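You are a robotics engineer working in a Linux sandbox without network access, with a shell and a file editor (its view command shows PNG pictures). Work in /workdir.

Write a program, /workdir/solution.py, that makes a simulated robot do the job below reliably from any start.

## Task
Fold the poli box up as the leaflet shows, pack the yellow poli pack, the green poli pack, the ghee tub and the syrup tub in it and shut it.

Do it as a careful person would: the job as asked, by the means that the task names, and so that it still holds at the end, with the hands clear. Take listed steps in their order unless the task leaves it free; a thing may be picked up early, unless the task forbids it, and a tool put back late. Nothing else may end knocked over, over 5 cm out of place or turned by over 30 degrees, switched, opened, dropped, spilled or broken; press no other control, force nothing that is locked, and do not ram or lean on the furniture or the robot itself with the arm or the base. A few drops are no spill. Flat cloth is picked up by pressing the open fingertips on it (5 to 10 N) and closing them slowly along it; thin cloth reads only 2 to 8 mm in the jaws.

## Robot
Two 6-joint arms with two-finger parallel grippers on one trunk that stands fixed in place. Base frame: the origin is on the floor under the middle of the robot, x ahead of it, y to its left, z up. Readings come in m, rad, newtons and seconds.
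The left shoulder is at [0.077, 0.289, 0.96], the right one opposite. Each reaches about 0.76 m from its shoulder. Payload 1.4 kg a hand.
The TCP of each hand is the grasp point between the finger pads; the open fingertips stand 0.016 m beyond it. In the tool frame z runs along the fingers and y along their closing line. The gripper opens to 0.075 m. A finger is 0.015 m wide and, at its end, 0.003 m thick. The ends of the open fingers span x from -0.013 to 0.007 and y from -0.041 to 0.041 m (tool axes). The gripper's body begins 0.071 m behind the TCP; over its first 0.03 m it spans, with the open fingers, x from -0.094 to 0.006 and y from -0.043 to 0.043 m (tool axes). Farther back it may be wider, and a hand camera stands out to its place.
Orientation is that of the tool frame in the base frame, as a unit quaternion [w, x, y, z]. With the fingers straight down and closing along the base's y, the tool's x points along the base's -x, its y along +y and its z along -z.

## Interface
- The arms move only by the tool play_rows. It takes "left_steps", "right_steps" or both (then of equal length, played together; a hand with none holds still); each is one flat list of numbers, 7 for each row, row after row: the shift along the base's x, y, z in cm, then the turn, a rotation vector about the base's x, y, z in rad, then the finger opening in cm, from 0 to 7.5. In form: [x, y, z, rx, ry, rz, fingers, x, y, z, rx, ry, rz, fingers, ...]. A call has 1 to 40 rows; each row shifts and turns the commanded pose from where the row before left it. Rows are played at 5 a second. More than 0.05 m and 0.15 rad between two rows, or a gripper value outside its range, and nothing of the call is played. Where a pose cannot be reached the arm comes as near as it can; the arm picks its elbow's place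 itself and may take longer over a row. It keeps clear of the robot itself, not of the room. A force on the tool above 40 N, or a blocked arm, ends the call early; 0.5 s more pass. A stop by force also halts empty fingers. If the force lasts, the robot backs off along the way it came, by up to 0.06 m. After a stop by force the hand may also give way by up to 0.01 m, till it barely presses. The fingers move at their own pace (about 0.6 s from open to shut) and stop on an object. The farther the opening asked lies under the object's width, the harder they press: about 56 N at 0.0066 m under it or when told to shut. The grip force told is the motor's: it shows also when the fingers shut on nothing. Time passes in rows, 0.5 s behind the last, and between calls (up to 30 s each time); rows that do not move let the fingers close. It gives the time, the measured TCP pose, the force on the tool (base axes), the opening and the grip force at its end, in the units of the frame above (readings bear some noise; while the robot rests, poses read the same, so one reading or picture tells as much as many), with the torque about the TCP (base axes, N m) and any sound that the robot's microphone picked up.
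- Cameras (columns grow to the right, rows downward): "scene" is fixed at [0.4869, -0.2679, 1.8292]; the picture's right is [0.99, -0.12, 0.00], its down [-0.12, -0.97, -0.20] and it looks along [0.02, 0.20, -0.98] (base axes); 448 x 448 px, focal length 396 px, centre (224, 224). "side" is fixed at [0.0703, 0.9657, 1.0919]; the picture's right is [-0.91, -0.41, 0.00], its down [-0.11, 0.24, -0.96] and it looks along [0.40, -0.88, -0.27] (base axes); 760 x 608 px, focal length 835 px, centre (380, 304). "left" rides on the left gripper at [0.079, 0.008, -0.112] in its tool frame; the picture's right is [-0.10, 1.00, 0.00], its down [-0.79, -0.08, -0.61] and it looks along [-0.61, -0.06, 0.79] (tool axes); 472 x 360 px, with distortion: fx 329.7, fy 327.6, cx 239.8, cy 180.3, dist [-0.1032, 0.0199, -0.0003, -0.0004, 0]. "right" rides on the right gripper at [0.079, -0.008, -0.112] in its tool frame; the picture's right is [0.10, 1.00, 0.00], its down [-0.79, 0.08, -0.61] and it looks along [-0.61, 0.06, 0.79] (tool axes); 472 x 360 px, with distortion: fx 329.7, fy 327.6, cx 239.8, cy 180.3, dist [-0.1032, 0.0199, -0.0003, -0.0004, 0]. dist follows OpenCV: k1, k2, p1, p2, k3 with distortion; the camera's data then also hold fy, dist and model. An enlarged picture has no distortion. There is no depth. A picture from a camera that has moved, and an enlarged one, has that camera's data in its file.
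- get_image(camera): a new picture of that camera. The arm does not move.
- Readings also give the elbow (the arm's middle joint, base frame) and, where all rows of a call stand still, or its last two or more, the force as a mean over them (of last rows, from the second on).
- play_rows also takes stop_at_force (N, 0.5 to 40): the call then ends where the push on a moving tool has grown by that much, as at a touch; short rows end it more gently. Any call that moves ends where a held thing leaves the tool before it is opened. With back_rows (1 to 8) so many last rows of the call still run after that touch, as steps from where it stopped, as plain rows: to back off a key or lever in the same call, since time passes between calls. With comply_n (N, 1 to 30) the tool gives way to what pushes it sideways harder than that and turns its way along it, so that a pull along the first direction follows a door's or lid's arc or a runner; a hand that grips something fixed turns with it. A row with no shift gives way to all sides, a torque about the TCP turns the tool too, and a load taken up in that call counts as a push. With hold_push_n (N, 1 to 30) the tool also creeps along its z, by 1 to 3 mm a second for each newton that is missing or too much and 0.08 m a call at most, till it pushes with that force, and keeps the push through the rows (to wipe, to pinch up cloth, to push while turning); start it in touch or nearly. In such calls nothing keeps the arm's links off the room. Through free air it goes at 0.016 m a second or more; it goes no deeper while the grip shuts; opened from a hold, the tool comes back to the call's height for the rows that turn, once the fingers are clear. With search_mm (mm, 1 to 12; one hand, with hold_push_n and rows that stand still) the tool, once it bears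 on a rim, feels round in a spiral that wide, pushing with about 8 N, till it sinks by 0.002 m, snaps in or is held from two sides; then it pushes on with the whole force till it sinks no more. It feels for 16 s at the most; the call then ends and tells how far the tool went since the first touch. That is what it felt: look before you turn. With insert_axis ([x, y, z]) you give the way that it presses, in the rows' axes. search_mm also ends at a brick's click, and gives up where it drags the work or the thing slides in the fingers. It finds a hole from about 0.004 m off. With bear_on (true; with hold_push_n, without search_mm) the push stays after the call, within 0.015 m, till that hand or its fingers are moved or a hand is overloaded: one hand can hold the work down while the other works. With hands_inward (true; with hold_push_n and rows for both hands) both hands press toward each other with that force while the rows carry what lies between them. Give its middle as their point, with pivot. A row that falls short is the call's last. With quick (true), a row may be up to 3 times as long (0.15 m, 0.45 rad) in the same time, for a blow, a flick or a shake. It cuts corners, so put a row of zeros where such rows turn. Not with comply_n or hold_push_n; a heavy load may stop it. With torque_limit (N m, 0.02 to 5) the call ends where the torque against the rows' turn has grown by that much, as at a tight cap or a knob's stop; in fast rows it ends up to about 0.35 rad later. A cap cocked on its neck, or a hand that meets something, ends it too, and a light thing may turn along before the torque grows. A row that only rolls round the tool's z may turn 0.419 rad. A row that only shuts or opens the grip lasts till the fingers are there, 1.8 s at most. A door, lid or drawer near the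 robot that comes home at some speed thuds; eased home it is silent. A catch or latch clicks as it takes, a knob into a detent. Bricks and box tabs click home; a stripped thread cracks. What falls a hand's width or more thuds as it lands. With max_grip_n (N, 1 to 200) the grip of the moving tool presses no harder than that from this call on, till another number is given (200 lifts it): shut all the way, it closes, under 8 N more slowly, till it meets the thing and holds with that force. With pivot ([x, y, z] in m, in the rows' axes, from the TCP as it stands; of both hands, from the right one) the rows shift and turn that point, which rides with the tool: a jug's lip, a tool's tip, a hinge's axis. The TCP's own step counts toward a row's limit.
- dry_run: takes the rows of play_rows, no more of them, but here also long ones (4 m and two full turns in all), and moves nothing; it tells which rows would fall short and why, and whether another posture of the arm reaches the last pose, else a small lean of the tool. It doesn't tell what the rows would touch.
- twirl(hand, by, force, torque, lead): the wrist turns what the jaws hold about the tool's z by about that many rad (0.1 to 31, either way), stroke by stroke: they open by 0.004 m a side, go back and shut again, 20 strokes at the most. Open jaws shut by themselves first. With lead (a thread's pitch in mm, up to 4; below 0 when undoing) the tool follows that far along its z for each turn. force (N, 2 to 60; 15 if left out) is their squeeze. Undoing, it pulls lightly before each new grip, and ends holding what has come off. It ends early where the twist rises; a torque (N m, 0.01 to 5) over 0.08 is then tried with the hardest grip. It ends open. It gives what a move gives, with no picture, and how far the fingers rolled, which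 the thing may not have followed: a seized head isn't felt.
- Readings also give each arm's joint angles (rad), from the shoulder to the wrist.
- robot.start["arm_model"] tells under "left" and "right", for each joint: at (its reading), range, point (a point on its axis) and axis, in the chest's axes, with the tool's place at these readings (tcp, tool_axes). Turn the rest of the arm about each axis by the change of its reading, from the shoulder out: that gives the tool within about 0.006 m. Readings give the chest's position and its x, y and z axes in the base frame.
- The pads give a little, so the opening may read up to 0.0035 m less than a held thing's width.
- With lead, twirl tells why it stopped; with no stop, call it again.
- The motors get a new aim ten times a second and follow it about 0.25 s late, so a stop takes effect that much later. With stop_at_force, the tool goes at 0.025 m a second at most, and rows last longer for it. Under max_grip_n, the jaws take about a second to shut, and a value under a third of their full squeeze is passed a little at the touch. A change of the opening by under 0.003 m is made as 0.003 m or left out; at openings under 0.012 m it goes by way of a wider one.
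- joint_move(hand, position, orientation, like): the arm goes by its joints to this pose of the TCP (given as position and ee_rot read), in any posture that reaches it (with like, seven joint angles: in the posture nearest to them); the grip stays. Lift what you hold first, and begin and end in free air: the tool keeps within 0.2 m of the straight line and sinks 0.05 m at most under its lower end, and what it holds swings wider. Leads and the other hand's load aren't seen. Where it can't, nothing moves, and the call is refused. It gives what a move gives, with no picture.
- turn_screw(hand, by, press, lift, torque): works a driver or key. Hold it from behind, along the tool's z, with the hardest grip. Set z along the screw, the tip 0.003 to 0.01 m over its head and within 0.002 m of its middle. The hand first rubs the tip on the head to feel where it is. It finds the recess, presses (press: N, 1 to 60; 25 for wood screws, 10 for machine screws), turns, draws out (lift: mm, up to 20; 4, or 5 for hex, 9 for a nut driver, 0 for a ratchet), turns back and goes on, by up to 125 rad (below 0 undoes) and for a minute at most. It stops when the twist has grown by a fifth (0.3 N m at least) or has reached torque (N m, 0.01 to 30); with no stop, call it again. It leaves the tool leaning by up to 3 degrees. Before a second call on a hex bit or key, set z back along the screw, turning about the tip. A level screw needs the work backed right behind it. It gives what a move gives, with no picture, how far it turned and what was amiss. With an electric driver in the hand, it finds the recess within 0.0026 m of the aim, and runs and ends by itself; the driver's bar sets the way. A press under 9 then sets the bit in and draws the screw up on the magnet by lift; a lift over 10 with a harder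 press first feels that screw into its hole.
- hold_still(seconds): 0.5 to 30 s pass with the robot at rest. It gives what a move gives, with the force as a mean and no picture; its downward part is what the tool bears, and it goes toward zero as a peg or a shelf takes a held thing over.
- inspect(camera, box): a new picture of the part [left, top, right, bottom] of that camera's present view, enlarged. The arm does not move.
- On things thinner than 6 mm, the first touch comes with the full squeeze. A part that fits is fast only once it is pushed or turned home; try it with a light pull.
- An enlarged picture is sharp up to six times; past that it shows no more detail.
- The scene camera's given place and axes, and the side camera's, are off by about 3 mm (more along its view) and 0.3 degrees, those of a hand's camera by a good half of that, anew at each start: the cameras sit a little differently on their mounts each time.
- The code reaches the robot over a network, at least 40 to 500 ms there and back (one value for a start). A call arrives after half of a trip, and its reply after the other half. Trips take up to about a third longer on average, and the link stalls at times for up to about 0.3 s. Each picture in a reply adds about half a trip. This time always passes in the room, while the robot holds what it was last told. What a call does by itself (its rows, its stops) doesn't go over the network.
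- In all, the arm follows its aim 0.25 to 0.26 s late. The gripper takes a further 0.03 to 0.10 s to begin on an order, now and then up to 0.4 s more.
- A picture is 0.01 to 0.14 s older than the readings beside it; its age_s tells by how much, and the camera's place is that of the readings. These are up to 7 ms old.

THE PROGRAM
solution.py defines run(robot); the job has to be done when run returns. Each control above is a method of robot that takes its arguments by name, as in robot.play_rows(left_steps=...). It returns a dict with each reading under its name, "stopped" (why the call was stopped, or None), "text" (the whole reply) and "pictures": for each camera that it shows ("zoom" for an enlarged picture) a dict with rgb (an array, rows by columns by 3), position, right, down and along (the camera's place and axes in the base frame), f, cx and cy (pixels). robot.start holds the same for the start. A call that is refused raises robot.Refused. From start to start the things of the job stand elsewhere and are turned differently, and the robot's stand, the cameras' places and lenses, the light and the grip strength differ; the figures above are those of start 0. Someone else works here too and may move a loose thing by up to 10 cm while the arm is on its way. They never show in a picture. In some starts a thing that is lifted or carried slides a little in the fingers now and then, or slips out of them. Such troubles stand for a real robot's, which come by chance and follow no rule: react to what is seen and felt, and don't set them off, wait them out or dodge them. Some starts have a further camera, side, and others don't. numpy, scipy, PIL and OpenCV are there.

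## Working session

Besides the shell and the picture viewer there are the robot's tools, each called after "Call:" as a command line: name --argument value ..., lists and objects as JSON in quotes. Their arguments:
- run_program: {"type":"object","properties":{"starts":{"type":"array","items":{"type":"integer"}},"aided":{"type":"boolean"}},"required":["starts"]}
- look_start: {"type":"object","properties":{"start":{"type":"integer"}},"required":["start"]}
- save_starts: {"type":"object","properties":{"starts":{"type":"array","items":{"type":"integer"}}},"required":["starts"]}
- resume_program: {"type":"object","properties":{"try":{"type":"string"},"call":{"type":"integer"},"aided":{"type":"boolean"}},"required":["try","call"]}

Start 0 reads:
t: 0.0
left_position: [0.3199, 0.1002, 0.9518]
left_ee_rot: [0.001, -0.001, 1.0, 0.003]
left_wrist_force: [0.5, 0.1, 0.2]
left_moment: [0.01, -0.01, 0.01]
left_finger_gap: 0.0751
left_finger_force: 0.1
left_joint angles: [0.585, 0.356, 0.0, 1.517, 1.271, 1.576, 0.585]
left_elbow: [0.1539, 0.2381, 1.207]
right_position: [0.2852, -0.1726, 1.0156]
right_ee_rot: [-0.001, -0.001, 1.0, 0.003]
right_wrist_force: [-0.5, 0.3, 0.6]
right_moment: [0.0, 0.01, 0.02]
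right_finger_gap: 0.0751
right_finger_force: 0.0
right_joint angles: [0.438, 0.105, 0.0, 1.574, 1.463, 1.564, 0.436]
right_elbow: [0.1031, -0.2799, 1.2232]
chest position: [-0.0001, 0.0001, 0.9601]
chest axes: [[1.0, 0.0, 0.0], [0.0, 1.0, 0.0], [0.0, 0.0, 1.0]]
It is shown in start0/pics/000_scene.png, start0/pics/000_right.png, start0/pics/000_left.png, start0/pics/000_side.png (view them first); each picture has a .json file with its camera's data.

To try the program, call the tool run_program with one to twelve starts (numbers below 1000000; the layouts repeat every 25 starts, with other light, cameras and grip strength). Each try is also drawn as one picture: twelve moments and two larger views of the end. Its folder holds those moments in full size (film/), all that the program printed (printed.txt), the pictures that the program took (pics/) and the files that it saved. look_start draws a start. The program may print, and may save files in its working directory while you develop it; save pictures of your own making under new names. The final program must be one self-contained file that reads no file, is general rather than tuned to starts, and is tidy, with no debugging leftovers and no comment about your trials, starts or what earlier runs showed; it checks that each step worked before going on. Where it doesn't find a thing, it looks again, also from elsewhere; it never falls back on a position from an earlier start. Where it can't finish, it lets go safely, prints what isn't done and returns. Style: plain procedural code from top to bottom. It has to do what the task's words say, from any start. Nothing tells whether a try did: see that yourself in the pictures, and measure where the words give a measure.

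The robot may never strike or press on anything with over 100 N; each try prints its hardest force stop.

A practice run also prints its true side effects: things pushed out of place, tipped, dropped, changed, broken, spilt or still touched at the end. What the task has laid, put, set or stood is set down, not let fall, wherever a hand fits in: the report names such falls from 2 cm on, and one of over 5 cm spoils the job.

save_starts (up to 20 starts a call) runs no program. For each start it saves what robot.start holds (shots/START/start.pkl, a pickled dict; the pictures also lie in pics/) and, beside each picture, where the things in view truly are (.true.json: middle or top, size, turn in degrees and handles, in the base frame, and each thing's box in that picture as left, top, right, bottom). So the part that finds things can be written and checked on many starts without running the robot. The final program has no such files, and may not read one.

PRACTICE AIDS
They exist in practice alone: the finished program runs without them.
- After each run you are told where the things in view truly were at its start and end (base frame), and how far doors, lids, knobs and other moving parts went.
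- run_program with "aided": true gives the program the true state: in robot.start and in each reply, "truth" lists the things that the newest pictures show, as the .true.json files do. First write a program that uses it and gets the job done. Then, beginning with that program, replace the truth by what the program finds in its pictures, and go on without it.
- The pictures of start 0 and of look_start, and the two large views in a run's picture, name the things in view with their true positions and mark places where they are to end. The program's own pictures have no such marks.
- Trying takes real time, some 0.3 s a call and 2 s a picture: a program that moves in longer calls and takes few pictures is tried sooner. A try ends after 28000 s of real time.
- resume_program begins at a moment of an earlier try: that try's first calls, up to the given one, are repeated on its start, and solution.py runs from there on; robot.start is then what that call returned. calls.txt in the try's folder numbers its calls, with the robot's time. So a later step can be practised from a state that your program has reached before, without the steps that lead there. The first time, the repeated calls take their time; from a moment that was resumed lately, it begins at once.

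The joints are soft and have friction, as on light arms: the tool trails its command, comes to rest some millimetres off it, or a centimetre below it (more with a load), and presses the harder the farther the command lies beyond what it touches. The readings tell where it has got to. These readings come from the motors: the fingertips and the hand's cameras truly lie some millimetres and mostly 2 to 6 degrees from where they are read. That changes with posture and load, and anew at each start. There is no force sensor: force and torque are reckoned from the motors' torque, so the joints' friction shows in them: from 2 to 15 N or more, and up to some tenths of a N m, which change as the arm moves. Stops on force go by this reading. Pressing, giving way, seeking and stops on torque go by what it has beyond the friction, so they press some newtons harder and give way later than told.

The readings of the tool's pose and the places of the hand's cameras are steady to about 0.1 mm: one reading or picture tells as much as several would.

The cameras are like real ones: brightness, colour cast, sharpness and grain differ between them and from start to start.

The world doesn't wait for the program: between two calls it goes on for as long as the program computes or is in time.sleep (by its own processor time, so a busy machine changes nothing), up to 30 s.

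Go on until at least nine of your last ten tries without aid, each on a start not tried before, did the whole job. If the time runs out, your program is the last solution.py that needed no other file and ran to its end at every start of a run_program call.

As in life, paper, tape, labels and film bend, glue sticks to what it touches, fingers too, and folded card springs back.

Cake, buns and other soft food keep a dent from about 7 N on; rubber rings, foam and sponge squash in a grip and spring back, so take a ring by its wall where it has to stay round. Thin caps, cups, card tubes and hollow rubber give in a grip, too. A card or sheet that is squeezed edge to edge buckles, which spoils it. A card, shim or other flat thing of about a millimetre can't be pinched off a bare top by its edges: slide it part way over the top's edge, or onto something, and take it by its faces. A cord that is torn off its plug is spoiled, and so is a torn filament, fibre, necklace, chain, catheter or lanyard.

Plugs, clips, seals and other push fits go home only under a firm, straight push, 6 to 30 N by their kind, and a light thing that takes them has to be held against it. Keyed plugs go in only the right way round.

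```bash
cd /workdir; ls -laR . | head -60; cat start0/pics/*.json; nproc; free -g; python3 -V; pip list 2>/dev/null
```

```text
.:
total 16
drwxr-xr-x  4 agent agent 4096 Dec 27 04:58 .
drwxr-xr-x 22 root  root  4096 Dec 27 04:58 ..
drwxr-xr-x  2 agent agent 4096 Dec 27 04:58 pics
drwxr-xr-x  3 agent agent 4096 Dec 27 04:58 start0

./pics:
total 8
drwxr-xr-x 2 agent agent 4096 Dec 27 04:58 .
drwxr-xr-x 4 agent agent 4096 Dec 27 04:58 ..

./start0:
total 12
drwxr-xr-x 3 agent agent 4096 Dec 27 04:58 .
drwxr-xr-x 4 agent agent 4096 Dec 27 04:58 ..
drwxr-xr-x 2 agent agent 4096 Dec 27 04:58 pics

./start0/pics:
total 1412
drwxr-xr-x 2 agent agent   4096 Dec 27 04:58 .
drwxr-xr-x 3 agent agent   4096 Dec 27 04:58 ..
-rw-r--r-- 1 agent agent    278 Jan  1  1970 000_left.json
-rw-r--r-- 1 agent agent 237113 Jan  1  1970 000_left.png
-rw-r--r-- 1 agent agent    278 Jan  1  1970 000_right.json
-rw-r--r-- 1 agent agent 267448 Jan  1  1970 000_right.png
-rw-r--r-- 1 agent agent    198 Jan  1  1970 000_scene.json
-rw-r--r-- 1 agent agent 365307 Jan  1  1970 000_scene.png
-rw-r--r-- 1 agent agent    198 Jan  1  1970 000_side.json
-rw-r--r-- 1 agent agent 542958 Jan  1  1970 000_side.png
{"position": [0.2403, 0.1074, 1.0646], "right": [0.0977, 0.9952, 0.0043], "down": [0.7853, -0.0797, 0.614], "along": [0.6114, -0.0565, -0.7893], "f": 329.7, "cx": 239.8, "cy": 180.3, "fy": 327.6, "dist": [-0.1032, 0.0199, -0.0003, -0.0004, 0], "model": "radial", "age_s": 0.046}{"position": [0.206, -0.1811, 1.1271], "right": [-0.0974, 0.9952, 0.0063], "down": [0.7872, 0.0732, 0.6123], "along": [0.6089, 0.0646, -0.7906], "f": 329.7, "cx": 239.8, "cy": 180.3, "fy": 327.6, "dist": [-0.1032, 0.0199, -0.0003, -0.0004, 0], "model": "radial", "age_s": 0.036}{"position": [0.4869, -0.2679, 1.8292], "right": [0.9926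, -0.1217, 0.0], "down": [-0.1192, -0.9729, -0.198], "along": [0.0241, 0.1966, -0.9802], "f": 396.3, "cx": 224.0, "cy": 224.0, "age_s": 0.065}{"position": [0.0703, 0.9657, 1.0919], "right": [-0.9107, -0.413, 0.0], "down": [-0.1106, 0.2438, -0.9635], "along": [0.3979, -0.8775, -0.2677], "f": 835.2, "cx": 380.0, "cy": 304.0, "age_s": 0.115}2
               total        used        free      shared  buff/cache   available
Mem:               3           0           3           0           0           3
Swap:              0           0           0
Python 3.13.15
```

View /workdir/start0/pics/000_scene.png

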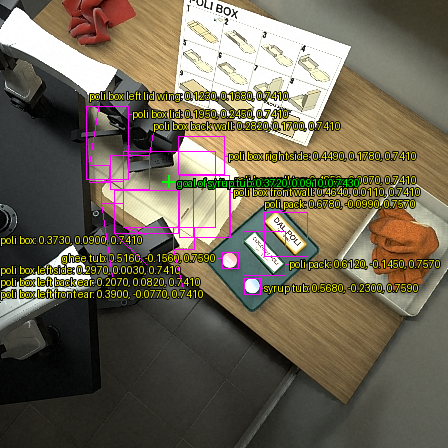

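View /workdir/start0/pics/000_side.png

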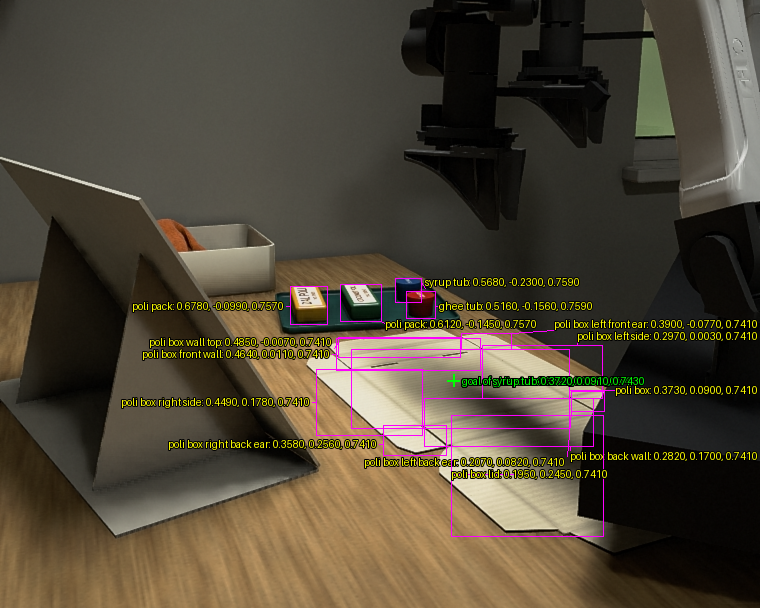

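View /workdir/start0/pics/000_left.png

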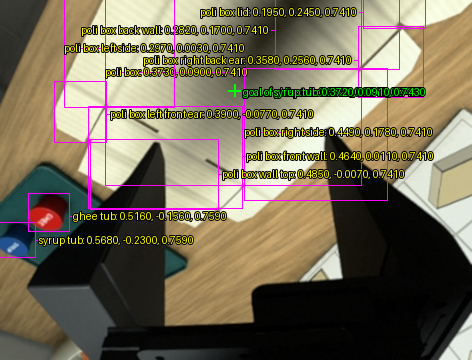

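View /workdir/start0/pics/000_right.png

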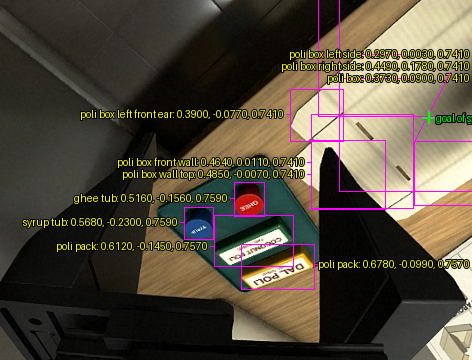

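Call:
save_starts --starts '[0,1,2,3,4,5,6,7,8,9,10,11,12]'

```text
shots/0: start.pkl, pics/000_scene.true.json, pics/000_right.true.json, pics/000_left.true.json, pics/000_side.true.json
shots/1: start.pkl, pics/000_scene.true.json, pics/000_right.true.json, pics/000_left.true.json, pics/000_side.true.json
shots/2: start.pkl, pics/000_scene.true.json, pics/000_right.true.json, pics/000_left.true.json, pics/000_side.true.json
shots/3: start.pkl, pics/000_scene.true.json, pics/000_right.true.json, pics/000_left.true.json, pics/000_side.true.json
shots/4: start.pkl, pics/000_scene.true.json, pics/000_right.true.json, pics/000_left.true.json, pics/000_side.true.json
shots/5: start.pkl, pics/000_scene.true.json, pics/000_right.true.json, pics/000_left.true.json, pics/000_side.true.json
shots/6: start.pkl, pics/000_scene.true.json, pics/000_right.true.json, pics/000_left.true.json, pics/000_side.true.json
shots/7: start.pkl, pics/000_scene.true.json, pics/000_right.true.json, pics/000_left.true.json, pics/000_side.true.json
shots/8: start.pkl, pics/000_scene.true.json, pics/000_right.true.json, pics/000_left.true.json, pics/000_side.true.json
shots/9: start.pkl, pics/000_scene.true.json, pics/000_right.true.json, pics/000_left.true.json, pics/000_side.true.json
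shots/10: start.pkl, pics/000_scene.true.json, pics/000_right.true.json, pics/000_left.true.json, pics/000_side.true.json
shots/11: start.pkl, pics/000_scene.true.json, pics/000_right.true.json, pics/000_left.true.json, pics/000_side.true.json
shots/12: start.pkl, pics/000_scene.true.json, pics/000_right.true.json, pics/000_left.true.json, pics/000_side.true.json
```

```bash
cd /workdir; ls -R shots | head -40; python3 -c "
import cv2, scipy, numpy, PIL; print(cv2.__version__, scipy.__version__, numpy.__version__, PIL.__version__)
import importlib
for m in ['mujoco','matplotlib','skimage','sklearn','torch','numba']:
    try: importlib.import_module(m); print(m,'ok')
    except Exception as e: print(m,'no')
"
```

```text
shots:
0
1
10
11
12
2
3
4
5
6
7
8
9

shots/0:
pics
start.pkl

shots/0/pics:
000_left.json
000_left.png
000_left.true.json
000_right.json
000_right.png
000_right.true.json
000_scene.json
000_scene.png
000_scene.true.json
000_side.json
000_side.png
000_side.true.json

shots/1:
pics
start.pkl

shots/1/pics:
000_left.json
000_left.png
4.12.0 1.16.1 2.3.5 12.3.0
mujoco ok
matplotlib no
skimage no
sklearn no
torch no
numba no
```

Call:
save_starts --starts '[13,14,15,16,17,18,19,20,21,22,23,24]'

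```text
shots/13: start.pkl, pics/000_scene.true.json, pics/000_right.true.json, pics/000_left.true.json, pics/000_side.true.json
shots/14: start.pkl, pics/000_scene.true.json, pics/000_right.true.json, pics/000_left.true.json, pics/000_side.true.json
shots/15: start.pkl, pics/000_scene.true.json, pics/000_right.true.json, pics/000_left.true.json, pics/000_side.true.json
shots/16: start.pkl, pics/000_scene.true.json, pics/000_right.true.json, pics/000_left.true.json, pics/000_side.true.json
shots/17: start.pkl, pics/000_scene.true.json, pics/000_right.true.json, pics/000_left.true.json, pics/000_side.true.json
shots/18: start.pkl, pics/000_scene.true.json, pics/000_right.true.json, pics/000_left.true.json, pics/000_side.true.json
shots/19: start.pkl, pics/000_scene.true.json, pics/000_right.true.json, pics/000_left.true.json, pics/000_side.true.json
shots/20: start.pkl, pics/000_scene.true.json, pics/000_right.true.json, pics/000_left.true.json, pics/000_side.true.json
shots/21: start.pkl, pics/000_scene.true.json, pics/000_right.true.json, pics/000_left.true.json, pics/000_side.true.json
shots/22: start.pkl, pics/000_scene.true.json, pics/000_right.true.json, pics/000_left.true.json, pics/000_side.true.json
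shots/23: start.pkl, pics/000_scene.true.json, pics/000_right.true.json, pics/000_left.true.json, pics/000_side.true.json
shots/24: start.pkl, pics/000_scene.true.json, pics/000_right.true.json, pics/000_left.true.json, pics/000_side.true.json
```

```bash
cd /workdir; cat shots/0/pics/000_scene.true.json; python3 -c "
import pickle, pprint
s=pickle.load(open('shots/0/start.pkl','rb'))
for k,v in s.items():
    if k=='pictures':
        for c,p in v.items(): print(c,{a:(b.shape if hasattr(b,'shape') else b) for a,b in p.items()})
    else: print(k, v)
"
```

```text
{"time_s": 0.0, "things": [{"name": "poli box", "centre": [0.373, 0.09, 0.741], "size": [0.183, 0.193, 0.003], "yaw": 49.0, "tilt": 0, "foot_top_z": [0.74, 0.743], "box": [123, 151, 215, 227]}, {"name": "poli pack", "centre": [0.678, -0.099, 0.757], "size": [0.125, 0.046, 0.026], "yaw": -55.0, "tilt": 0, "foot_top_z": [0.744, 0.77], "box": [264, 212, 307, 256]}, {"name": "poli box inside", "top": [0.372, 0.091, 0.743], "size": [0.156, 0.156], "yaw": 49.0}, {"name": "poli pack", "centre": [0.612, -0.145, 0.757], "size": [0.125, 0.046, 0.026], "yaw": -55.0, "tilt": 0, "foot_top_z": [0.744, 0.77], "box": [243, 231, 285, 275]}, {"name": "ghee tub", "centre": [0.516, -0.156, 0.759], "size": [0.042, 0.042, 0.031], "yaw": -55.0, "tilt": 0, "foot_top_z": [0.744, 0.775], "box": [222, 252, 238, 268]}, {"name": "syrup tub", "centre": [0.568, -0.23, 0.759], "size": [0.042, 0.042, 0.031], "yaw": -55.0, "tilt": 0, "foot_top_z": [0.744, 0.775], "box": [244, 278, 260, 294]}, {"name": "poli box back wall", "centre": [0.282, 0.17, 0.741], "moves": "turns", "axis": [0.66, 0.75, 0.0], "pivot": [0.3, 0.154, 0.741], "now": -0.0, "shut_open": [90.0, 0.0], "box": [110, 155, 149, 189]}, {"name": "poli box left side", "centre": [0.297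, 0.003, 0.741], "moves": "turns", "axis": [-0.75, 0.66, 0.0], "pivot": [0.313, 0.021, 0.741], "now": 0.0, "shut_open": [90.0, 0.0], "box": [114, 190, 178, 233]}, {"name": "poli box left back ear", "centre": [0.207, 0.082, 0.741], "handles": [[0.198, 0.103, 0.741]], "moves": "turns", "axis": [0.66, 0.75, 0.0], "pivot": [0.227, 0.064, 0.741], "now": 0.0, "shut_open": [90.0, 0.0], "box": [101, 181, 123, 203]}, {"name": "poli box right side", "centre": [0.449, 0.178, 0.741], "moves": "turns", "axis": [0.75, -0.66, 0.0], "pivot": [0.433, 0.159, 0.741], "now": 0.0, "shut_open": [90.0, 0.0], "box": [178, 136, 224, 174]}, {"name": "poli box right back ear", "centre": [0.358, 0.256, 0.741], "handles": [[0.34, 0.267, 0.741]], "moves": "turns", "axis": [0.66, 0.75, 0.0], "pivot": [0.379, 0.239, 0.741], "now": 0.0, "shut_open": [90.0, 0.0]}, {"name": "poli box front wall", "centre": [0.464, 0.011, 0.741], "moves": "turns", "axis": [-0.66, -0.75, 0.0], "pivot": [0.446, 0.027, 0.741], "now": -0.0, "shut_open": [90.0, 0.0], "box": [179, 175, 229, 237]}, {"name": "poli box left front ear", "centre": [0.39, -0.077, 0.741], "handles": [[0.413, -0.085, 0.741]], "moves": "turns", "axis": [-0.66, -0.75, 0.0], "pivot": [0.367, -0.059, 0.741], "now": -0.0, "shut_open": [90.0, 0.0], "box": [173, 227, 194, 249]}, {"name": "poli box lid", "centre": [0.195, 0.245, 0.741], "moves": "turns", "axis": [0.66, 0.75, 0.0], "pivot": [0.264, 0.185, 0.741], "now": 0.0, "shut_open": [90.0, 0.0], "box": [86, 106, 128, 179]}, {"name": "poli box wall top", "centre": [0.485, -0.007, 0.741], "moves": "turns", "axis": [-0.66, -0.75, 0.0], "pivot": [0.482, -0.005, 0.741], "now": -0.0, "shut_open": [90.0, 0.0], "box": [193, 185, 230, 237]}, {"name": "poli box left lid wing", "centre": [0.123, 0.168, 0.741], "handles":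 [[0.106, 0.165, 0.741]], "moves": "turns", "axis": [-0.75, 0.66, 0.0], "pivot": [0.138, 0.18, 0.741], "now": 0.0, "shut_open": [90.0, 0.0], "box": [89, 165, 109, 182]}]}stopped None
text t: 0.0
left_position: [0.3199, 0.1002, 0.9518]
left_ee_rot: [0.001, -0.001, 1.0, 0.003]
left_wrist_force: [0.5, 0.1, 0.2]
left_moment: [0.01, -0.01, 0.01]
left_finger_gap: 0.0751
left_finger_force: 0.1
left_joint angles: [0.585, 0.356, 0.0, 1.517, 1.271, 1.576, 0.585]
left_elbow: [0.1539, 0.2381, 1.207]
right_position: [0.2852, -0.1726, 1.0156]
right_ee_rot: [-0.001, -0.001, 1.0, 0.003]
right_wrist_force: [-0.5, 0.3, 0.6]
right_moment: [0.0, 0.01, 0.02]
right_finger_gap: 0.0751
right_finger_force: 0.0
right_joint angles: [0.438, 0.105, 0.0, 1.574, 1.463, 1.564, 0.436]
right_elbow: [0.1031, -0.2799, 1.2232]
chest position: [-0.0001, 0.0001, 0.9601]
chest axes: [[1.0, 0.0, 0.0], [0.0, 1.0, 0.0], [0.0, 0.0, 1.0]]
t 0.0
left_position [0.3199, 0.1002, 0.9518]
left_ee_rot [0.001, -0.001, 1.0, 0.003]
left_wrist_force [0.5, 0.1, 0.2]
left_moment [0.01, -0.01, 0.01]
left_finger_gap 0.0751
left_finger_force 0.1
left_joint angles [0.585, 0.356, 0.0, 1.517, 1.271, 1.576, 0.585]
left_elbow [0.1539, 0.2381, 1.207]
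right_position [0.2852, -0.1726, 1.0156]
right_ee_rot [-0.001, -0.001, 1.0, 0.003]
right_wrist_force [-0.5, 0.3, 0.6]
right_moment [0.0, 0.01, 0.02]
right_finger_gap 0.0751
right_finger_force 0.0
right_joint angles [0.438, 0.105, 0.0, 1.574, 1.463, 1.564, 0.436]
right_elbow [0.1031, -0.2799, 1.2232]
chest position [-0.0001, 0.0001, 0.9601]
chest axes [[1.0, 0.0, 0.0], [0.0, 1.0, 0.0], [0.0, 0.0, 1.0]]
scene {'position': (3,), 'right': (3,), 'down': (3,), 'along': (3,), 'f': 396.3, 'cx': 224.0, 'cy': 224.0, 'age_s': 0.065, 'rgb': (448, 448, 3)}
right {'position': (3,), 'right': (3,), 'down': (3,), 'along': (3,), 'f': 329.7, 'cx': 239.8, 'cy': 180.3, 'fy': 327.6, 'dist': (5,), 'model': 'radial', 'age_s': 0.036, 'rgb': (360, 472, 3)}
left {'position': (3,), 'right': (3,), 'down': (3,), 'along': (3,), 'f': 329.7, 'cx': 239.8, 'cy': 180.3, 'fy': 327.6, 'dist': (5,), 'model': 'radial', 'age_s': 0.046, 'rgb': (360, 472, 3)}
side {'position': (3,), 'right': (3,), 'down': (3,), 'along': (3,), 'f': 835.2, 'cx': 380.0, 'cy': 304.0, 'age_s': 0.115, 'rgb': (608, 760, 3)}
arm_model {'left': {'at': [0.58381, 0.3564, 0.0, 1.51582, 1.27095, 1.57568, 0.58503], 'range': [[-2.58309, 3.01942], [-1.53589, 2.05949], [0.0, 0.0], [0.03491, 3.05433], [-1.53589, 1.53589], [0.03491, 3.10669], [-2.05949, 2.05949]], 'point': [[0.06, 0.3, -0.0409], [0.0767, 0.289, 0.0], [0.0767, 0.289, 0.0], [0.1535, 0.2382, 0.2474], [0.3636, 0.0994, 0.2319], [0.3965, 0.0777, 0.1579], [0.3635, 0.0997, 0.1226]], 'axis': [[0.0, 0.0, -1.0], [0.5512, 0.8344, 0.0], [0.0, 0.0, 0.0], [0.5512, 0.8344, 0.0], [0.5512, 0.8344, 0.0], [0.8344, -0.5512, -0.0018], [-0.0012, -0.005, 1.0]], 'slides': [False, False, False, False, False, False, False], 'tcp': [0.3197, 0.1003, -0.0084], 'tool_axes': [[-1.0, -0.0011, -0.0012], [-0.0011, 1.0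, 0.005], [0.0012, 0.005, -1.0]]}, 'right': {'at': [0.43808, 0.1042, 0.0, 1.57446, 1.46171, 1.56347, 0.43703], 'range': [[-2.58309, 3.01942], [-1.53589, 2.05949], [0.0, 0.0], [0.03491, 3.05433], [-1.53589, 1.53589], [0.03491, 3.10669], [-2.05949, 2.05949]], 'point': [[0.06, -0.3, -0.0409], [0.0781, -0.2915, 0.0], [0.0781, -0.2915, 0.0], [0.103, -0.2798, 0.2626], [0.3294, -0.1738, 0.2958], [0.3653, -0.157, 0.2219], [0.3294, -0.1735, 0.1865]], 'axis': [[0.0, 0.0, 1.0], [-0.4242, 0.9056, 0.0], [0.0, 0.0, 0.0], [-0.4242, 0.9056, 0.0], [-0.4242, 0.9056, 0.0], [-0.9056, -0.4242, -0.0012], [-0.002, 0.0071, -1.0]], 'slides': [False, False, False, False, False, False, False], 'tcp': [0.2851, -0.1726, 0.0556], 'tool_axes': [[-1.0, -0.0012, 0.002], [-0.0011, 1.0, 0.0071], [-0.002, 0.0071, -1.0]]}}
```

```bash
cd /workdir; mkdir -p tmp; cat > tmp/sheet.py <<'E'
import pickle, numpy as np, cv2, json
ims=[]
for i in range(25):
    s=pickle.load(open(f'shots/{i}/start.pkl','rb'))
    p=s['pictures']['scene'] if 'pictures' in s else s['scene']
    im=p['rgb'].copy()
    cv2.putText(im,str(i),(5,20),0,0.7,(255,255,0),2)
    ims.append(im)
    T={}
    for c in ['scene','left','right','side']:
        try:
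            for t in json.load(open(f'shots/{i}/pics/000_{c}.true.json'))['things']:
                T[(t['name'],tuple(t.get('centre',t.get('top'))))]=t
        except Exception as e: pass
    print(i, list(s['pictures'].keys()), p['rgb'].shape, p['f'], np.round(p['position'],2), s['left_position'], s['right_position'])
    for k,t in T.items():
        if 'size' in t: print('    ',t['name'],k[1],t['size'],t.get('yaw'))
for j in range(0,25,9):
    sub=ims[j:j+9]
    sub=[cv2.resize(x,(448,448)) for x in sub]
    while len(sub)<9: sub.append(np.zeros_like(sub[0]))
    cv2.imwrite(f'tmp/sheet{j}.png',np.vstack([np.hstack(sub[a:a+3]) for a in (0,3,6)])[:,:,::-1])
E
python3 tmp/sheet.py
```

```text
0 ['scene', 'right', 'left', 'side'] (448, 448, 3) 396.3 [ 0.49 -0.27  1.83] [0.3199, 0.1002, 0.9518] [0.2852, -0.1726, 1.0156]
     poli box (0.373, 0.09, 0.741) [0.183, 0.193, 0.003] 49.0
     poli pack (0.678, -0.099, 0.757) [0.125, 0.046, 0.026] -55.0
     poli box inside (0.372, 0.091, 0.743) [0.156, 0.156] 49.0
     poli pack (0.612, -0.145, 0.757) [0.125, 0.046, 0.026] -55.0
     ghee tub (0.516, -0.156, 0.759) [0.042, 0.042, 0.031] -55.0
     syrup tub (0.568, -0.23, 0.759) [0.042, 0.042, 0.031] -55.0
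1 ['scene', 'right', 'left', 'side'] (448, 448, 3) 523.3 [ 0.69 -0.11  1.88] [0.3151, 0.1091, 0.9524] [0.2498, -0.4766, 1.0]
     poli box (0.407, 0.157, 0.741) [0.183, 0.193, 0.003] 7.0
     poli pack (0.328, -0.183, 0.757) [0.125, 0.046, 0.026] 98.0
     poli box inside (0.407, 0.159, 0.743) [0.156, 0.156] 7.0
     poli pack (0.407, -0.172, 0.757) [0.125, 0.046, 0.026] 98.0
     ghee tub (0.498, -0.205, 0.759) [0.042, 0.042, 0.031] 98.0
     syrup tub (0.485, -0.116, 0.759) [0.042, 0.042, 0.031] 98.0
2 ['scene', 'right', 'left', 'side'] (448, 448, 3) 437.9 [ 0.39 -0.19  1.85] [0.3212, 0.2288, 0.9517] [0.286, -0.4269, 0.9959]
     poli box (0.31, 0.237, 0.741) [0.183, 0.193, 0.003] 46.0
     poli pack (0.545, 0.028, 0.757) [0.125, 0.046, 0.026] -34.0
     poli box inside (0.309, 0.238, 0.743) [0.156, 0.156] 46.0
     poli pack (0.5, -0.038, 0.757) [0.125, 0.046, 0.026] -34.0
     ghee tub (0.415, -0.083, 0.759) [0.042, 0.042, 0.031] -34.0
     syrup tub (0.49, -0.134, 0.759) [0.042, 0.042, 0.031] -34.0
3 ['scene', 'right', 'left', 'side'] (448, 448, 3) 615.4 [-0.   -0.17  2.19] [0.3252, 0.2255, 0.9516] [0.2905, -0.4222, 0.9499]
     poli box (0.401, 0.271, 0.741) [0.183, 0.193, 0.003] 36.0
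     poli pack (0.54, -0.074, 0.757) [0.125, 0.046, 0.026] 122.0
     poli box inside (0.4, 0.273, 0.743) [0.156, 0.156] 36.0
     poli pack (0.607, -0.032, 0.757) [0.125, 0.046, 0.026] 122.0
     ghee tub (0.703, -0.024, 0.759) [0.042, 0.042, 0.031] 122.0
     syrup tub (0.655, 0.052, 0.759) [0.042, 0.042, 0.031] 122.0
4 ['scene', 'right', 'left', 'side'] (448, 448, 3) 449.9 [0.66 0.25 1.78] [0.3355, 0.2098, 0.9517] [0.3197, -0.0888, 0.9516]
     poli box (0.493, 0.247, 0.741) [0.183, 0.193, 0.003] 14.0
     poli pack (0.355, -0.195, 0.757) [0.125, 0.046, 0.026] -178.0
     poli box inside (0.493, 0.249, 0.743) [0.156, 0.156] 14.0
     poli pack (0.353, -0.115, 0.757) [0.125, 0.046, 0.026] -178.0
     ghee tub (0.396, -0.029, 0.759) [0.042, 0.042, 0.031] -178.0
     syrup tub (0.306, -0.031, 0.759) [0.042, 0.042, 0.031] -178.0
     order tray (0.353, -0.11, 0.746) [0.2, 0.26, 0.012] -178.0
5 ['scene', 'right', 'left', 'side'] (448, 448, 3) 603.8 [-0.03  0.04  2.12] [0.3006, 0.1446, 1.0072] [0.2601, -0.0853, 0.9984]
     poli box (0.313, 0.165, 0.741) [0.183, 0.193, 0.003] 52.0
     poli pack (0.691, 0.083, 0.757) [0.125, 0.046, 0.026] -48.0
     poli box inside (0.311, 0.166, 0.743) [0.156, 0.156] 52.0
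     poli pack (0.631, 0.03, 0.757) [0.125, 0.046, 0.026] -48.0
     ghee tub (0.538, 0.007, 0.759) [0.042, 0.042, 0.031] -48.0
     syrup tub (0.598, -0.06, 0.759) [0.042, 0.042, 0.031] -48.0
6 ['scene', 'right', 'left', 'side'] (448, 448, 3) 545.8 [ 0.37 -0.32  1.8 ] [0.3708, 0.2172, 0.9514] [0.2746, -0.4447, 0.9995]
     poli box (0.398, 0.191, 0.741) [0.183, 0.193, 0.003] 31.0
     poli pack (0.706, 0.018, 0.757) [0.125, 0.046, 0.026] -38.0
     poli box inside (0.398, 0.192, 0.743) [0.156, 0.156] 31.0
     poli pack (0.657, -0.045, 0.757) [0.125, 0.046, 0.026] -38.0
     ghee tub (0.57, -0.085, 0.759) [0.042, 0.042, 0.031] -38.0
     syrup tub (0.641, -0.14, 0.759) [0.042, 0.042, 0.031] -38.0
7 ['scene', 'right', 'left', 'side'] (448, 448, 3) 450.9 [ 0.1  -0.32  1.78] [0.2736, -0.0119, 0.9535] [0.1577, -0.5406, 1.0203]
     poli box (0.359, -0.152, 0.741) [0.183, 0.193, 0.003] 3.0
     poli pack (0.31, -0.517, 0.757) [0.125, 0.046, 0.026] 92.0
     poli box inside (0.359, -0.15, 0.743) [0.156, 0.156] 3.0
     poli pack (0.39, -0.514, 0.757) [0.125, 0.046, 0.026] 92.0
     ghee tub (0.476, -0.556, 0.759) [0.042, 0.042, 0.031] 92.0
     syrup tub (0.473, -0.466, 0.759) [0.042, 0.042, 0.031] 92.0
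8 ['scene', 'right', 'left', 'side'] (448, 448, 3) 501.7 [ 0.29 -0.39  1.85] [0.2713, 0.0026, 0.9537] [0.1874, -0.6287, 0.9535]
     poli box (0.391, -0.105, 0.741) [0.183, 0.193, 0.003] -19.0
     poli pack (0.526, -0.355, 0.757) [0.125, 0.046, 0.026] -3.0
     poli box inside (0.391, -0.103, 0.743) [0.156, 0.156] -19.0
     poli pack (0.521, -0.435, 0.757) [0.125, 0.046, 0.026] -3.0
     ghee tub (0.471, -0.518, 0.759) [0.042, 0.042, 0.031] -3.0
     syrup tub (0.561, -0.523, 0.759) [0.042, 0.042, 0.031] -3.0
9 ['scene', 'right', 'left', 'side'] (448, 448, 3) 505.7 [ 0.26 -0.21  1.88] [0.2525, 0.1049, 1.0165] [0.3327, -0.5173, 0.9517]
     poli box (0.43, 0.156, 0.741) [0.183, 0.193, 0.003] 48.0
     poli pack (0.731, -0.012, 0.757) [0.125, 0.046, 0.026] -39.0
     poli box inside (0.429, 0.157, 0.743) [0.156, 0.156] 48.0
     poli pack (0.681, -0.075, 0.757) [0.125, 0.046, 0.026] -39.0
     ghee tub (0.593, -0.113, 0.759) [0.042, 0.042, 0.031] -39.0
     syrup tub (0.663, -0.169, 0.759) [0.042, 0.042, 0.031] -39.0
10 ['scene', 'right', 'left', 'side'] (448, 448, 3) 401.5 [0.25 0.25 1.82] [0.2538, 0.1, 1.0179] [0.2989, -0.1466, 1.0035]
     poli box (0.496, 0.251, 0.741) [0.183, 0.193, 0.003] -8.0
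     poli pack (0.376, -0.034, 0.757) [0.125, 0.046, 0.026] 7.0
     poli box inside (0.496, 0.252, 0.743) [0.156, 0.156] -8.0
     poli pack (0.386, -0.113, 0.757) [0.125, 0.046, 0.026] 7.0
     ghee tub (0.352, -0.203, 0.759) [0.042, 0.042, 0.031] 7.0
     syrup tub (0.441, -0.192, 0.759) [0.042, 0.042, 0.031] 7.0
     order tray (0.387, -0.118, 0.746) [0.2, 0.26, 0.012] 7.0
11 ['scene', 'right', 'left', 'side'] (448, 448, 3) 476.8 [ 0.13 -0.19  1.87] [0.2977, 0.1506, 1.0094] [0.2712, -0.4504, 0.9947]
     poli box (0.332, 0.199, 0.741) [0.183, 0.193, 0.003] 74.0
     poli pack (0.611, 0.018, 0.757) [0.125, 0.046, 0.026] -43.0
     poli box inside (0.331, 0.199, 0.743) [0.156, 0.156] 74.0
     poli pack (0.556, -0.04, 0.757) [0.125, 0.046, 0.026] -43.0
     ghee tub (0.465, -0.071, 0.759) [0.042, 0.042, 0.031] -43.0
     syrup tub (0.53, -0.132, 0.759) [0.042, 0.042, 0.031] -43.0
12 ['scene', 'right', 'left', 'side'] (448, 448, 3) 520.3 [0.86 0.16 2.2 ] [0.3547, 0.171, 0.9515] [0.263, -0.4637, 0.9511]
     poli box (0.509, 0.206, 0.741) [0.183, 0.193, 0.003] 9.0
     poli pack (0.549, -0.151, 0.757) [0.125, 0.046, 0.026] -89.0
     poli box inside (0.509, 0.208, 0.743) [0.156, 0.156] 9.0
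     poli pack (0.469, -0.152, 0.757) [0.125, 0.046, 0.026] -89.0
     ghee tub (0.383, -0.108, 0.759) [0.042, 0.042, 0.031] -89.0
     syrup tub (0.385, -0.198, 0.759) [0.042, 0.042, 0.031] -89.0
13 ['scene', 'right', 'left', 'side'] (448, 448, 3) 604.8 [ 0.21 -0.21  2.12] [0.2889, 0.1674, 1.022] [0.261, -0.0747, 0.9794]
     poli box (0.256, 0.18, 0.741) [0.183, 0.193, 0.003] 57.0
     poli pack (0.614, 0.087, 0.757) [0.125, 0.046, 0.026] -37.0
     poli box inside (0.254, 0.181, 0.743) [0.156, 0.156] 57.0
     poli pack (0.566, 0.023, 0.757) [0.125, 0.046, 0.026] -37.0
     ghee tub (0.48, -0.019, 0.759) [0.042, 0.042, 0.031] -37.0
     syrup tub (0.552, -0.072, 0.759) [0.042, 0.042, 0.031] -37.0
14 ['scene', 'right', 'left', 'side'] (448, 448, 3) 496.1 [ 0.39 -0.47  1.73] [0.3317, 0.2163, 0.9518] [0.2751, -0.4434, 0.9964]
     poli box (0.289, 0.214, 0.741) [0.183, 0.193, 0.003] 35.0
     poli pack (0.549, 0.02, 0.757) [0.125, 0.046, 0.026] -47.0
     poli box inside (0.288, 0.215, 0.743) [0.156, 0.156] 35.0
     poli pack (0.491, -0.035, 0.757) [0.125, 0.046, 0.026] -47.0
     ghee tub (0.399, -0.061, 0.759) [0.042, 0.042, 0.031] -47.0
     syrup tub (0.461, -0.126, 0.759) [0.042, 0.042, 0.031] -47.0
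     box leaflet (0.491, 0.452, 0.873) [0.42, 0.193, 0.265] -30.0
15 ['scene', 'right', 'left', 'side'] (448, 448, 3) 392.1 [0.51 0.13 1.81] [0.2972, 0.1548, 0.9779] [0.251, -0.107, 1.0187]
     poli box (0.413, 0.199, 0.741) [0.183, 0.193, 0.003] 22.0
     poli pack (0.716, 0.003, 0.757) [0.125, 0.046, 0.026] -45.0
     poli box inside (0.413, 0.2, 0.743) [0.156, 0.156] 22.0
     poli pack (0.66, -0.054, 0.757) [0.125, 0.046, 0.026] -45.0
     ghee tub (0.568, -0.083, 0.759) [0.042, 0.042, 0.031] -45.0
     syrup tub (0.632, -0.146, 0.759) [0.042, 0.042, 0.031] -45.0
16 ['scene', 'right', 'left', 'side'] (448, 448, 3) 501.2 [ 0.17 -0.29  1.81] [0.2921, 0.1612, 0.982] [0.2679, -0.4542, 0.995]
     poli box (0.393, 0.189, 0.741) [0.183, 0.193, 0.003] 34.0
     poli pack (0.668, -0.021, 0.757) [0.125, 0.046, 0.026] -33.0
     poli box inside (0.392, 0.191, 0.743) [0.156, 0.156] 34.0
     poli pack (0.624, -0.088, 0.757) [0.125, 0.046, 0.026] -33.0
     ghee tub (0.54, -0.135, 0.759) [0.042, 0.042, 0.031] -33.0
     syrup tub (0.615, -0.184, 0.759) [0.042, 0.042, 0.031] -33.0
17 ['scene', 'right', 'left', 'side'] (448, 448, 3) 430.4 [ 0.48 -0.3   1.84] [0.3246, 0.0797, 0.9528] [0.3074, -0.5507, 0.9515]
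     poli box (0.457, 0.105, 0.741) [0.183, 0.193, 0.003] 74.0
     poli pack (0.738, -0.088, 0.757) [0.125, 0.046, 0.026] -34.0
     poli box inside (0.455, 0.105, 0.743) [0.156, 0.156] 74.0
     poli pack (0.693, -0.154, 0.757) [0.125, 0.046, 0.026] -34.0
     ghee tub (0.608, -0.199, 0.759) [0.042, 0.042, 0.031] -34.0
     syrup tub (0.683, -0.25, 0.759) [0.042, 0.042, 0.031] -34.0
18 ['scene', 'right', 'left', 'side'] (448, 448, 3) 433.7 [0.63 0.11 1.78] [0.2607, 0.0788, 0.9946] [0.3093, -0.117, 0.9762]
     poli box (0.469, 0.196, 0.741) [0.183, 0.193, 0.003] 4.0
     poli pack (0.553, -0.135, 0.757) [0.125, 0.046, 0.026] -92.0
     poli box inside (0.469, 0.198, 0.743) [0.156, 0.156] 4.0
     poli pack (0.474, -0.132, 0.757) [0.125, 0.046, 0.026] -92.0
     ghee tub (0.39, -0.083, 0.759) [0.042, 0.042, 0.031] -92.0
     syrup tub (0.387, -0.173, 0.759) [0.042, 0.042, 0.031] -92.0
     order tray (0.469, -0.131, 0.746) [0.2, 0.26, 0.012] -92.0
19 ['scene', 'right', 'left', 'side'] (448, 448, 3) 437.4 [ 0.25 -0.15  1.8 ] [0.3234, 0.0875, 0.9519] [0.29, -0.1665, 0.9851]
     poli box (0.383, 0.111, 0.741) [0.183, 0.193, 0.003] 51.0
     poli pack (0.694, -0.216, 0.757) [0.125, 0.046, 0.026] -139.0
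     poli box inside (0.381, 0.112, 0.743) [0.156, 0.156] 51.0
     poli pack (0.642, -0.156, 0.757) [0.125, 0.046, 0.026] -139.0
     ghee tub (0.62, -0.062, 0.759) [0.042, 0.042, 0.031] -139.0
     syrup tub (0.552, -0.121, 0.759) [0.042, 0.042, 0.031] -139.0
20 ['scene', 'right', 'left', 'side'] (448, 448, 3) 413.3 [ 0.15 -0.07  1.77] [0.3105, 0.1257, 1.0001] [0.2948, -0.1553, 1.021]
     poli box (0.44, 0.202, 0.741) [0.183, 0.193, 0.003] 14.0
     poli pack (0.469, -0.125, 0.757) [0.125, 0.046, 0.026] -91.0
     poli box inside (0.439, 0.203, 0.743) [0.156, 0.156] 14.0
     poli pack (0.389, -0.123, 0.757) [0.125, 0.046, 0.026] -91.0
     ghee tub (0.305, -0.077, 0.759) [0.042, 0.042, 0.031] -91.0
     syrup tub (0.304, -0.167, 0.759) [0.042, 0.042, 0.031] -91.0
     order tray (0.384, -0.123, 0.746) [0.2, 0.26, 0.012] -91.0
21 ['scene', 'right', 'left', 'side'] (448, 448, 3) 511.4 [ 0.29 -0.2   1.77] [0.3262, 0.0754, 0.9516] [0.3468, -0.1889, 0.9516]
     poli box (0.387, 0.096, 0.741) [0.183, 0.193, 0.003] 49.0
     poli pack (0.577, -0.236, 0.757) [0.125, 0.046, 0.026] 149.0
     poli box inside (0.386, 0.097, 0.743) [0.156, 0.156] 49.0
     poli pack (0.619, -0.168, 0.757) [0.125, 0.046, 0.026] 149.0
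     ghee tub (0.702, -0.118, 0.759) [0.042, 0.042, 0.031] 149.0
     syrup tub (0.625, -0.072, 0.759) [0.042, 0.042, 0.031] 149.0
22 ['scene', 'right', 'left', 'side'] (448, 448, 3) 406.0 [ 0.25 -0.16  1.9 ] [0.3434, 0.194, 0.9732] [0.3384, -0.51, 0.9509]
     poli box (0.4, 0.181, 0.741) [0.183, 0.193, 0.003] 36.0
     poli pack (0.678, -0.024, 0.757) [0.125, 0.046, 0.026] -51.0
     poli box inside (0.399, 0.182, 0.743) [0.156, 0.156] 36.0
     poli pack (0.616, -0.075, 0.757) [0.125, 0.046, 0.026] -51.0
     ghee tub (0.522, -0.094, 0.759) [0.042, 0.042, 0.031] -51.0
     syrup tub (0.579, -0.163, 0.759) [0.042, 0.042, 0.031] -51.0
23 ['scene', 'right', 'left', 'side'] (448, 448, 3) 615.4 [ 0.32 -0.29  2.24] [0.2877, 0.1695, 1.0143] [0.3575, -0.4788, 0.9519]
     poli box (0.305, 0.173, 0.741) [0.183, 0.193, 0.003] 67.0
     poli pack (0.678, -0.068, 0.757) [0.125, 0.046, 0.026] -133.0
     poli box inside (0.303, 0.174, 0.743) [0.156, 0.156] 67.0
     poli pack (0.619, -0.013, 0.757) [0.125, 0.046, 0.026] -133.0
     ghee tub (0.587, 0.077, 0.759) [0.042, 0.042, 0.031] -133.0
     syrup tub (0.526, 0.011, 0.759) [0.042, 0.042, 0.031] -133.0
24 ['scene', 'right', 'left', 'side'] (448, 448, 3) 429.6 [ 0.37 -0.08  1.93] [0.3056, 0.1352, 0.9524] [0.3484, -0.4923, 0.9491]
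     poli box (0.255, 0.182, 0.741) [0.183, 0.193, 0.003] 34.0
     poli pack (0.585, 0.006, 0.757) [0.125, 0.046, 0.026] -49.0
     poli box inside (0.254, 0.183, 0.743) [0.156, 0.156] 34.0
     poli pack (0.524, -0.046, 0.757) [0.125, 0.046, 0.026] -49.0
     ghee tub (0.43, -0.068, 0.759) [0.042, 0.042, 0.031] -49.0
     syrup tub (0.489, -0.136, 0.759) [0.042, 0.042, 0.031] -49.0
     order tray (0.52, -0.05, 0.746) [0.2, 0.26, 0.012] -49.0
```

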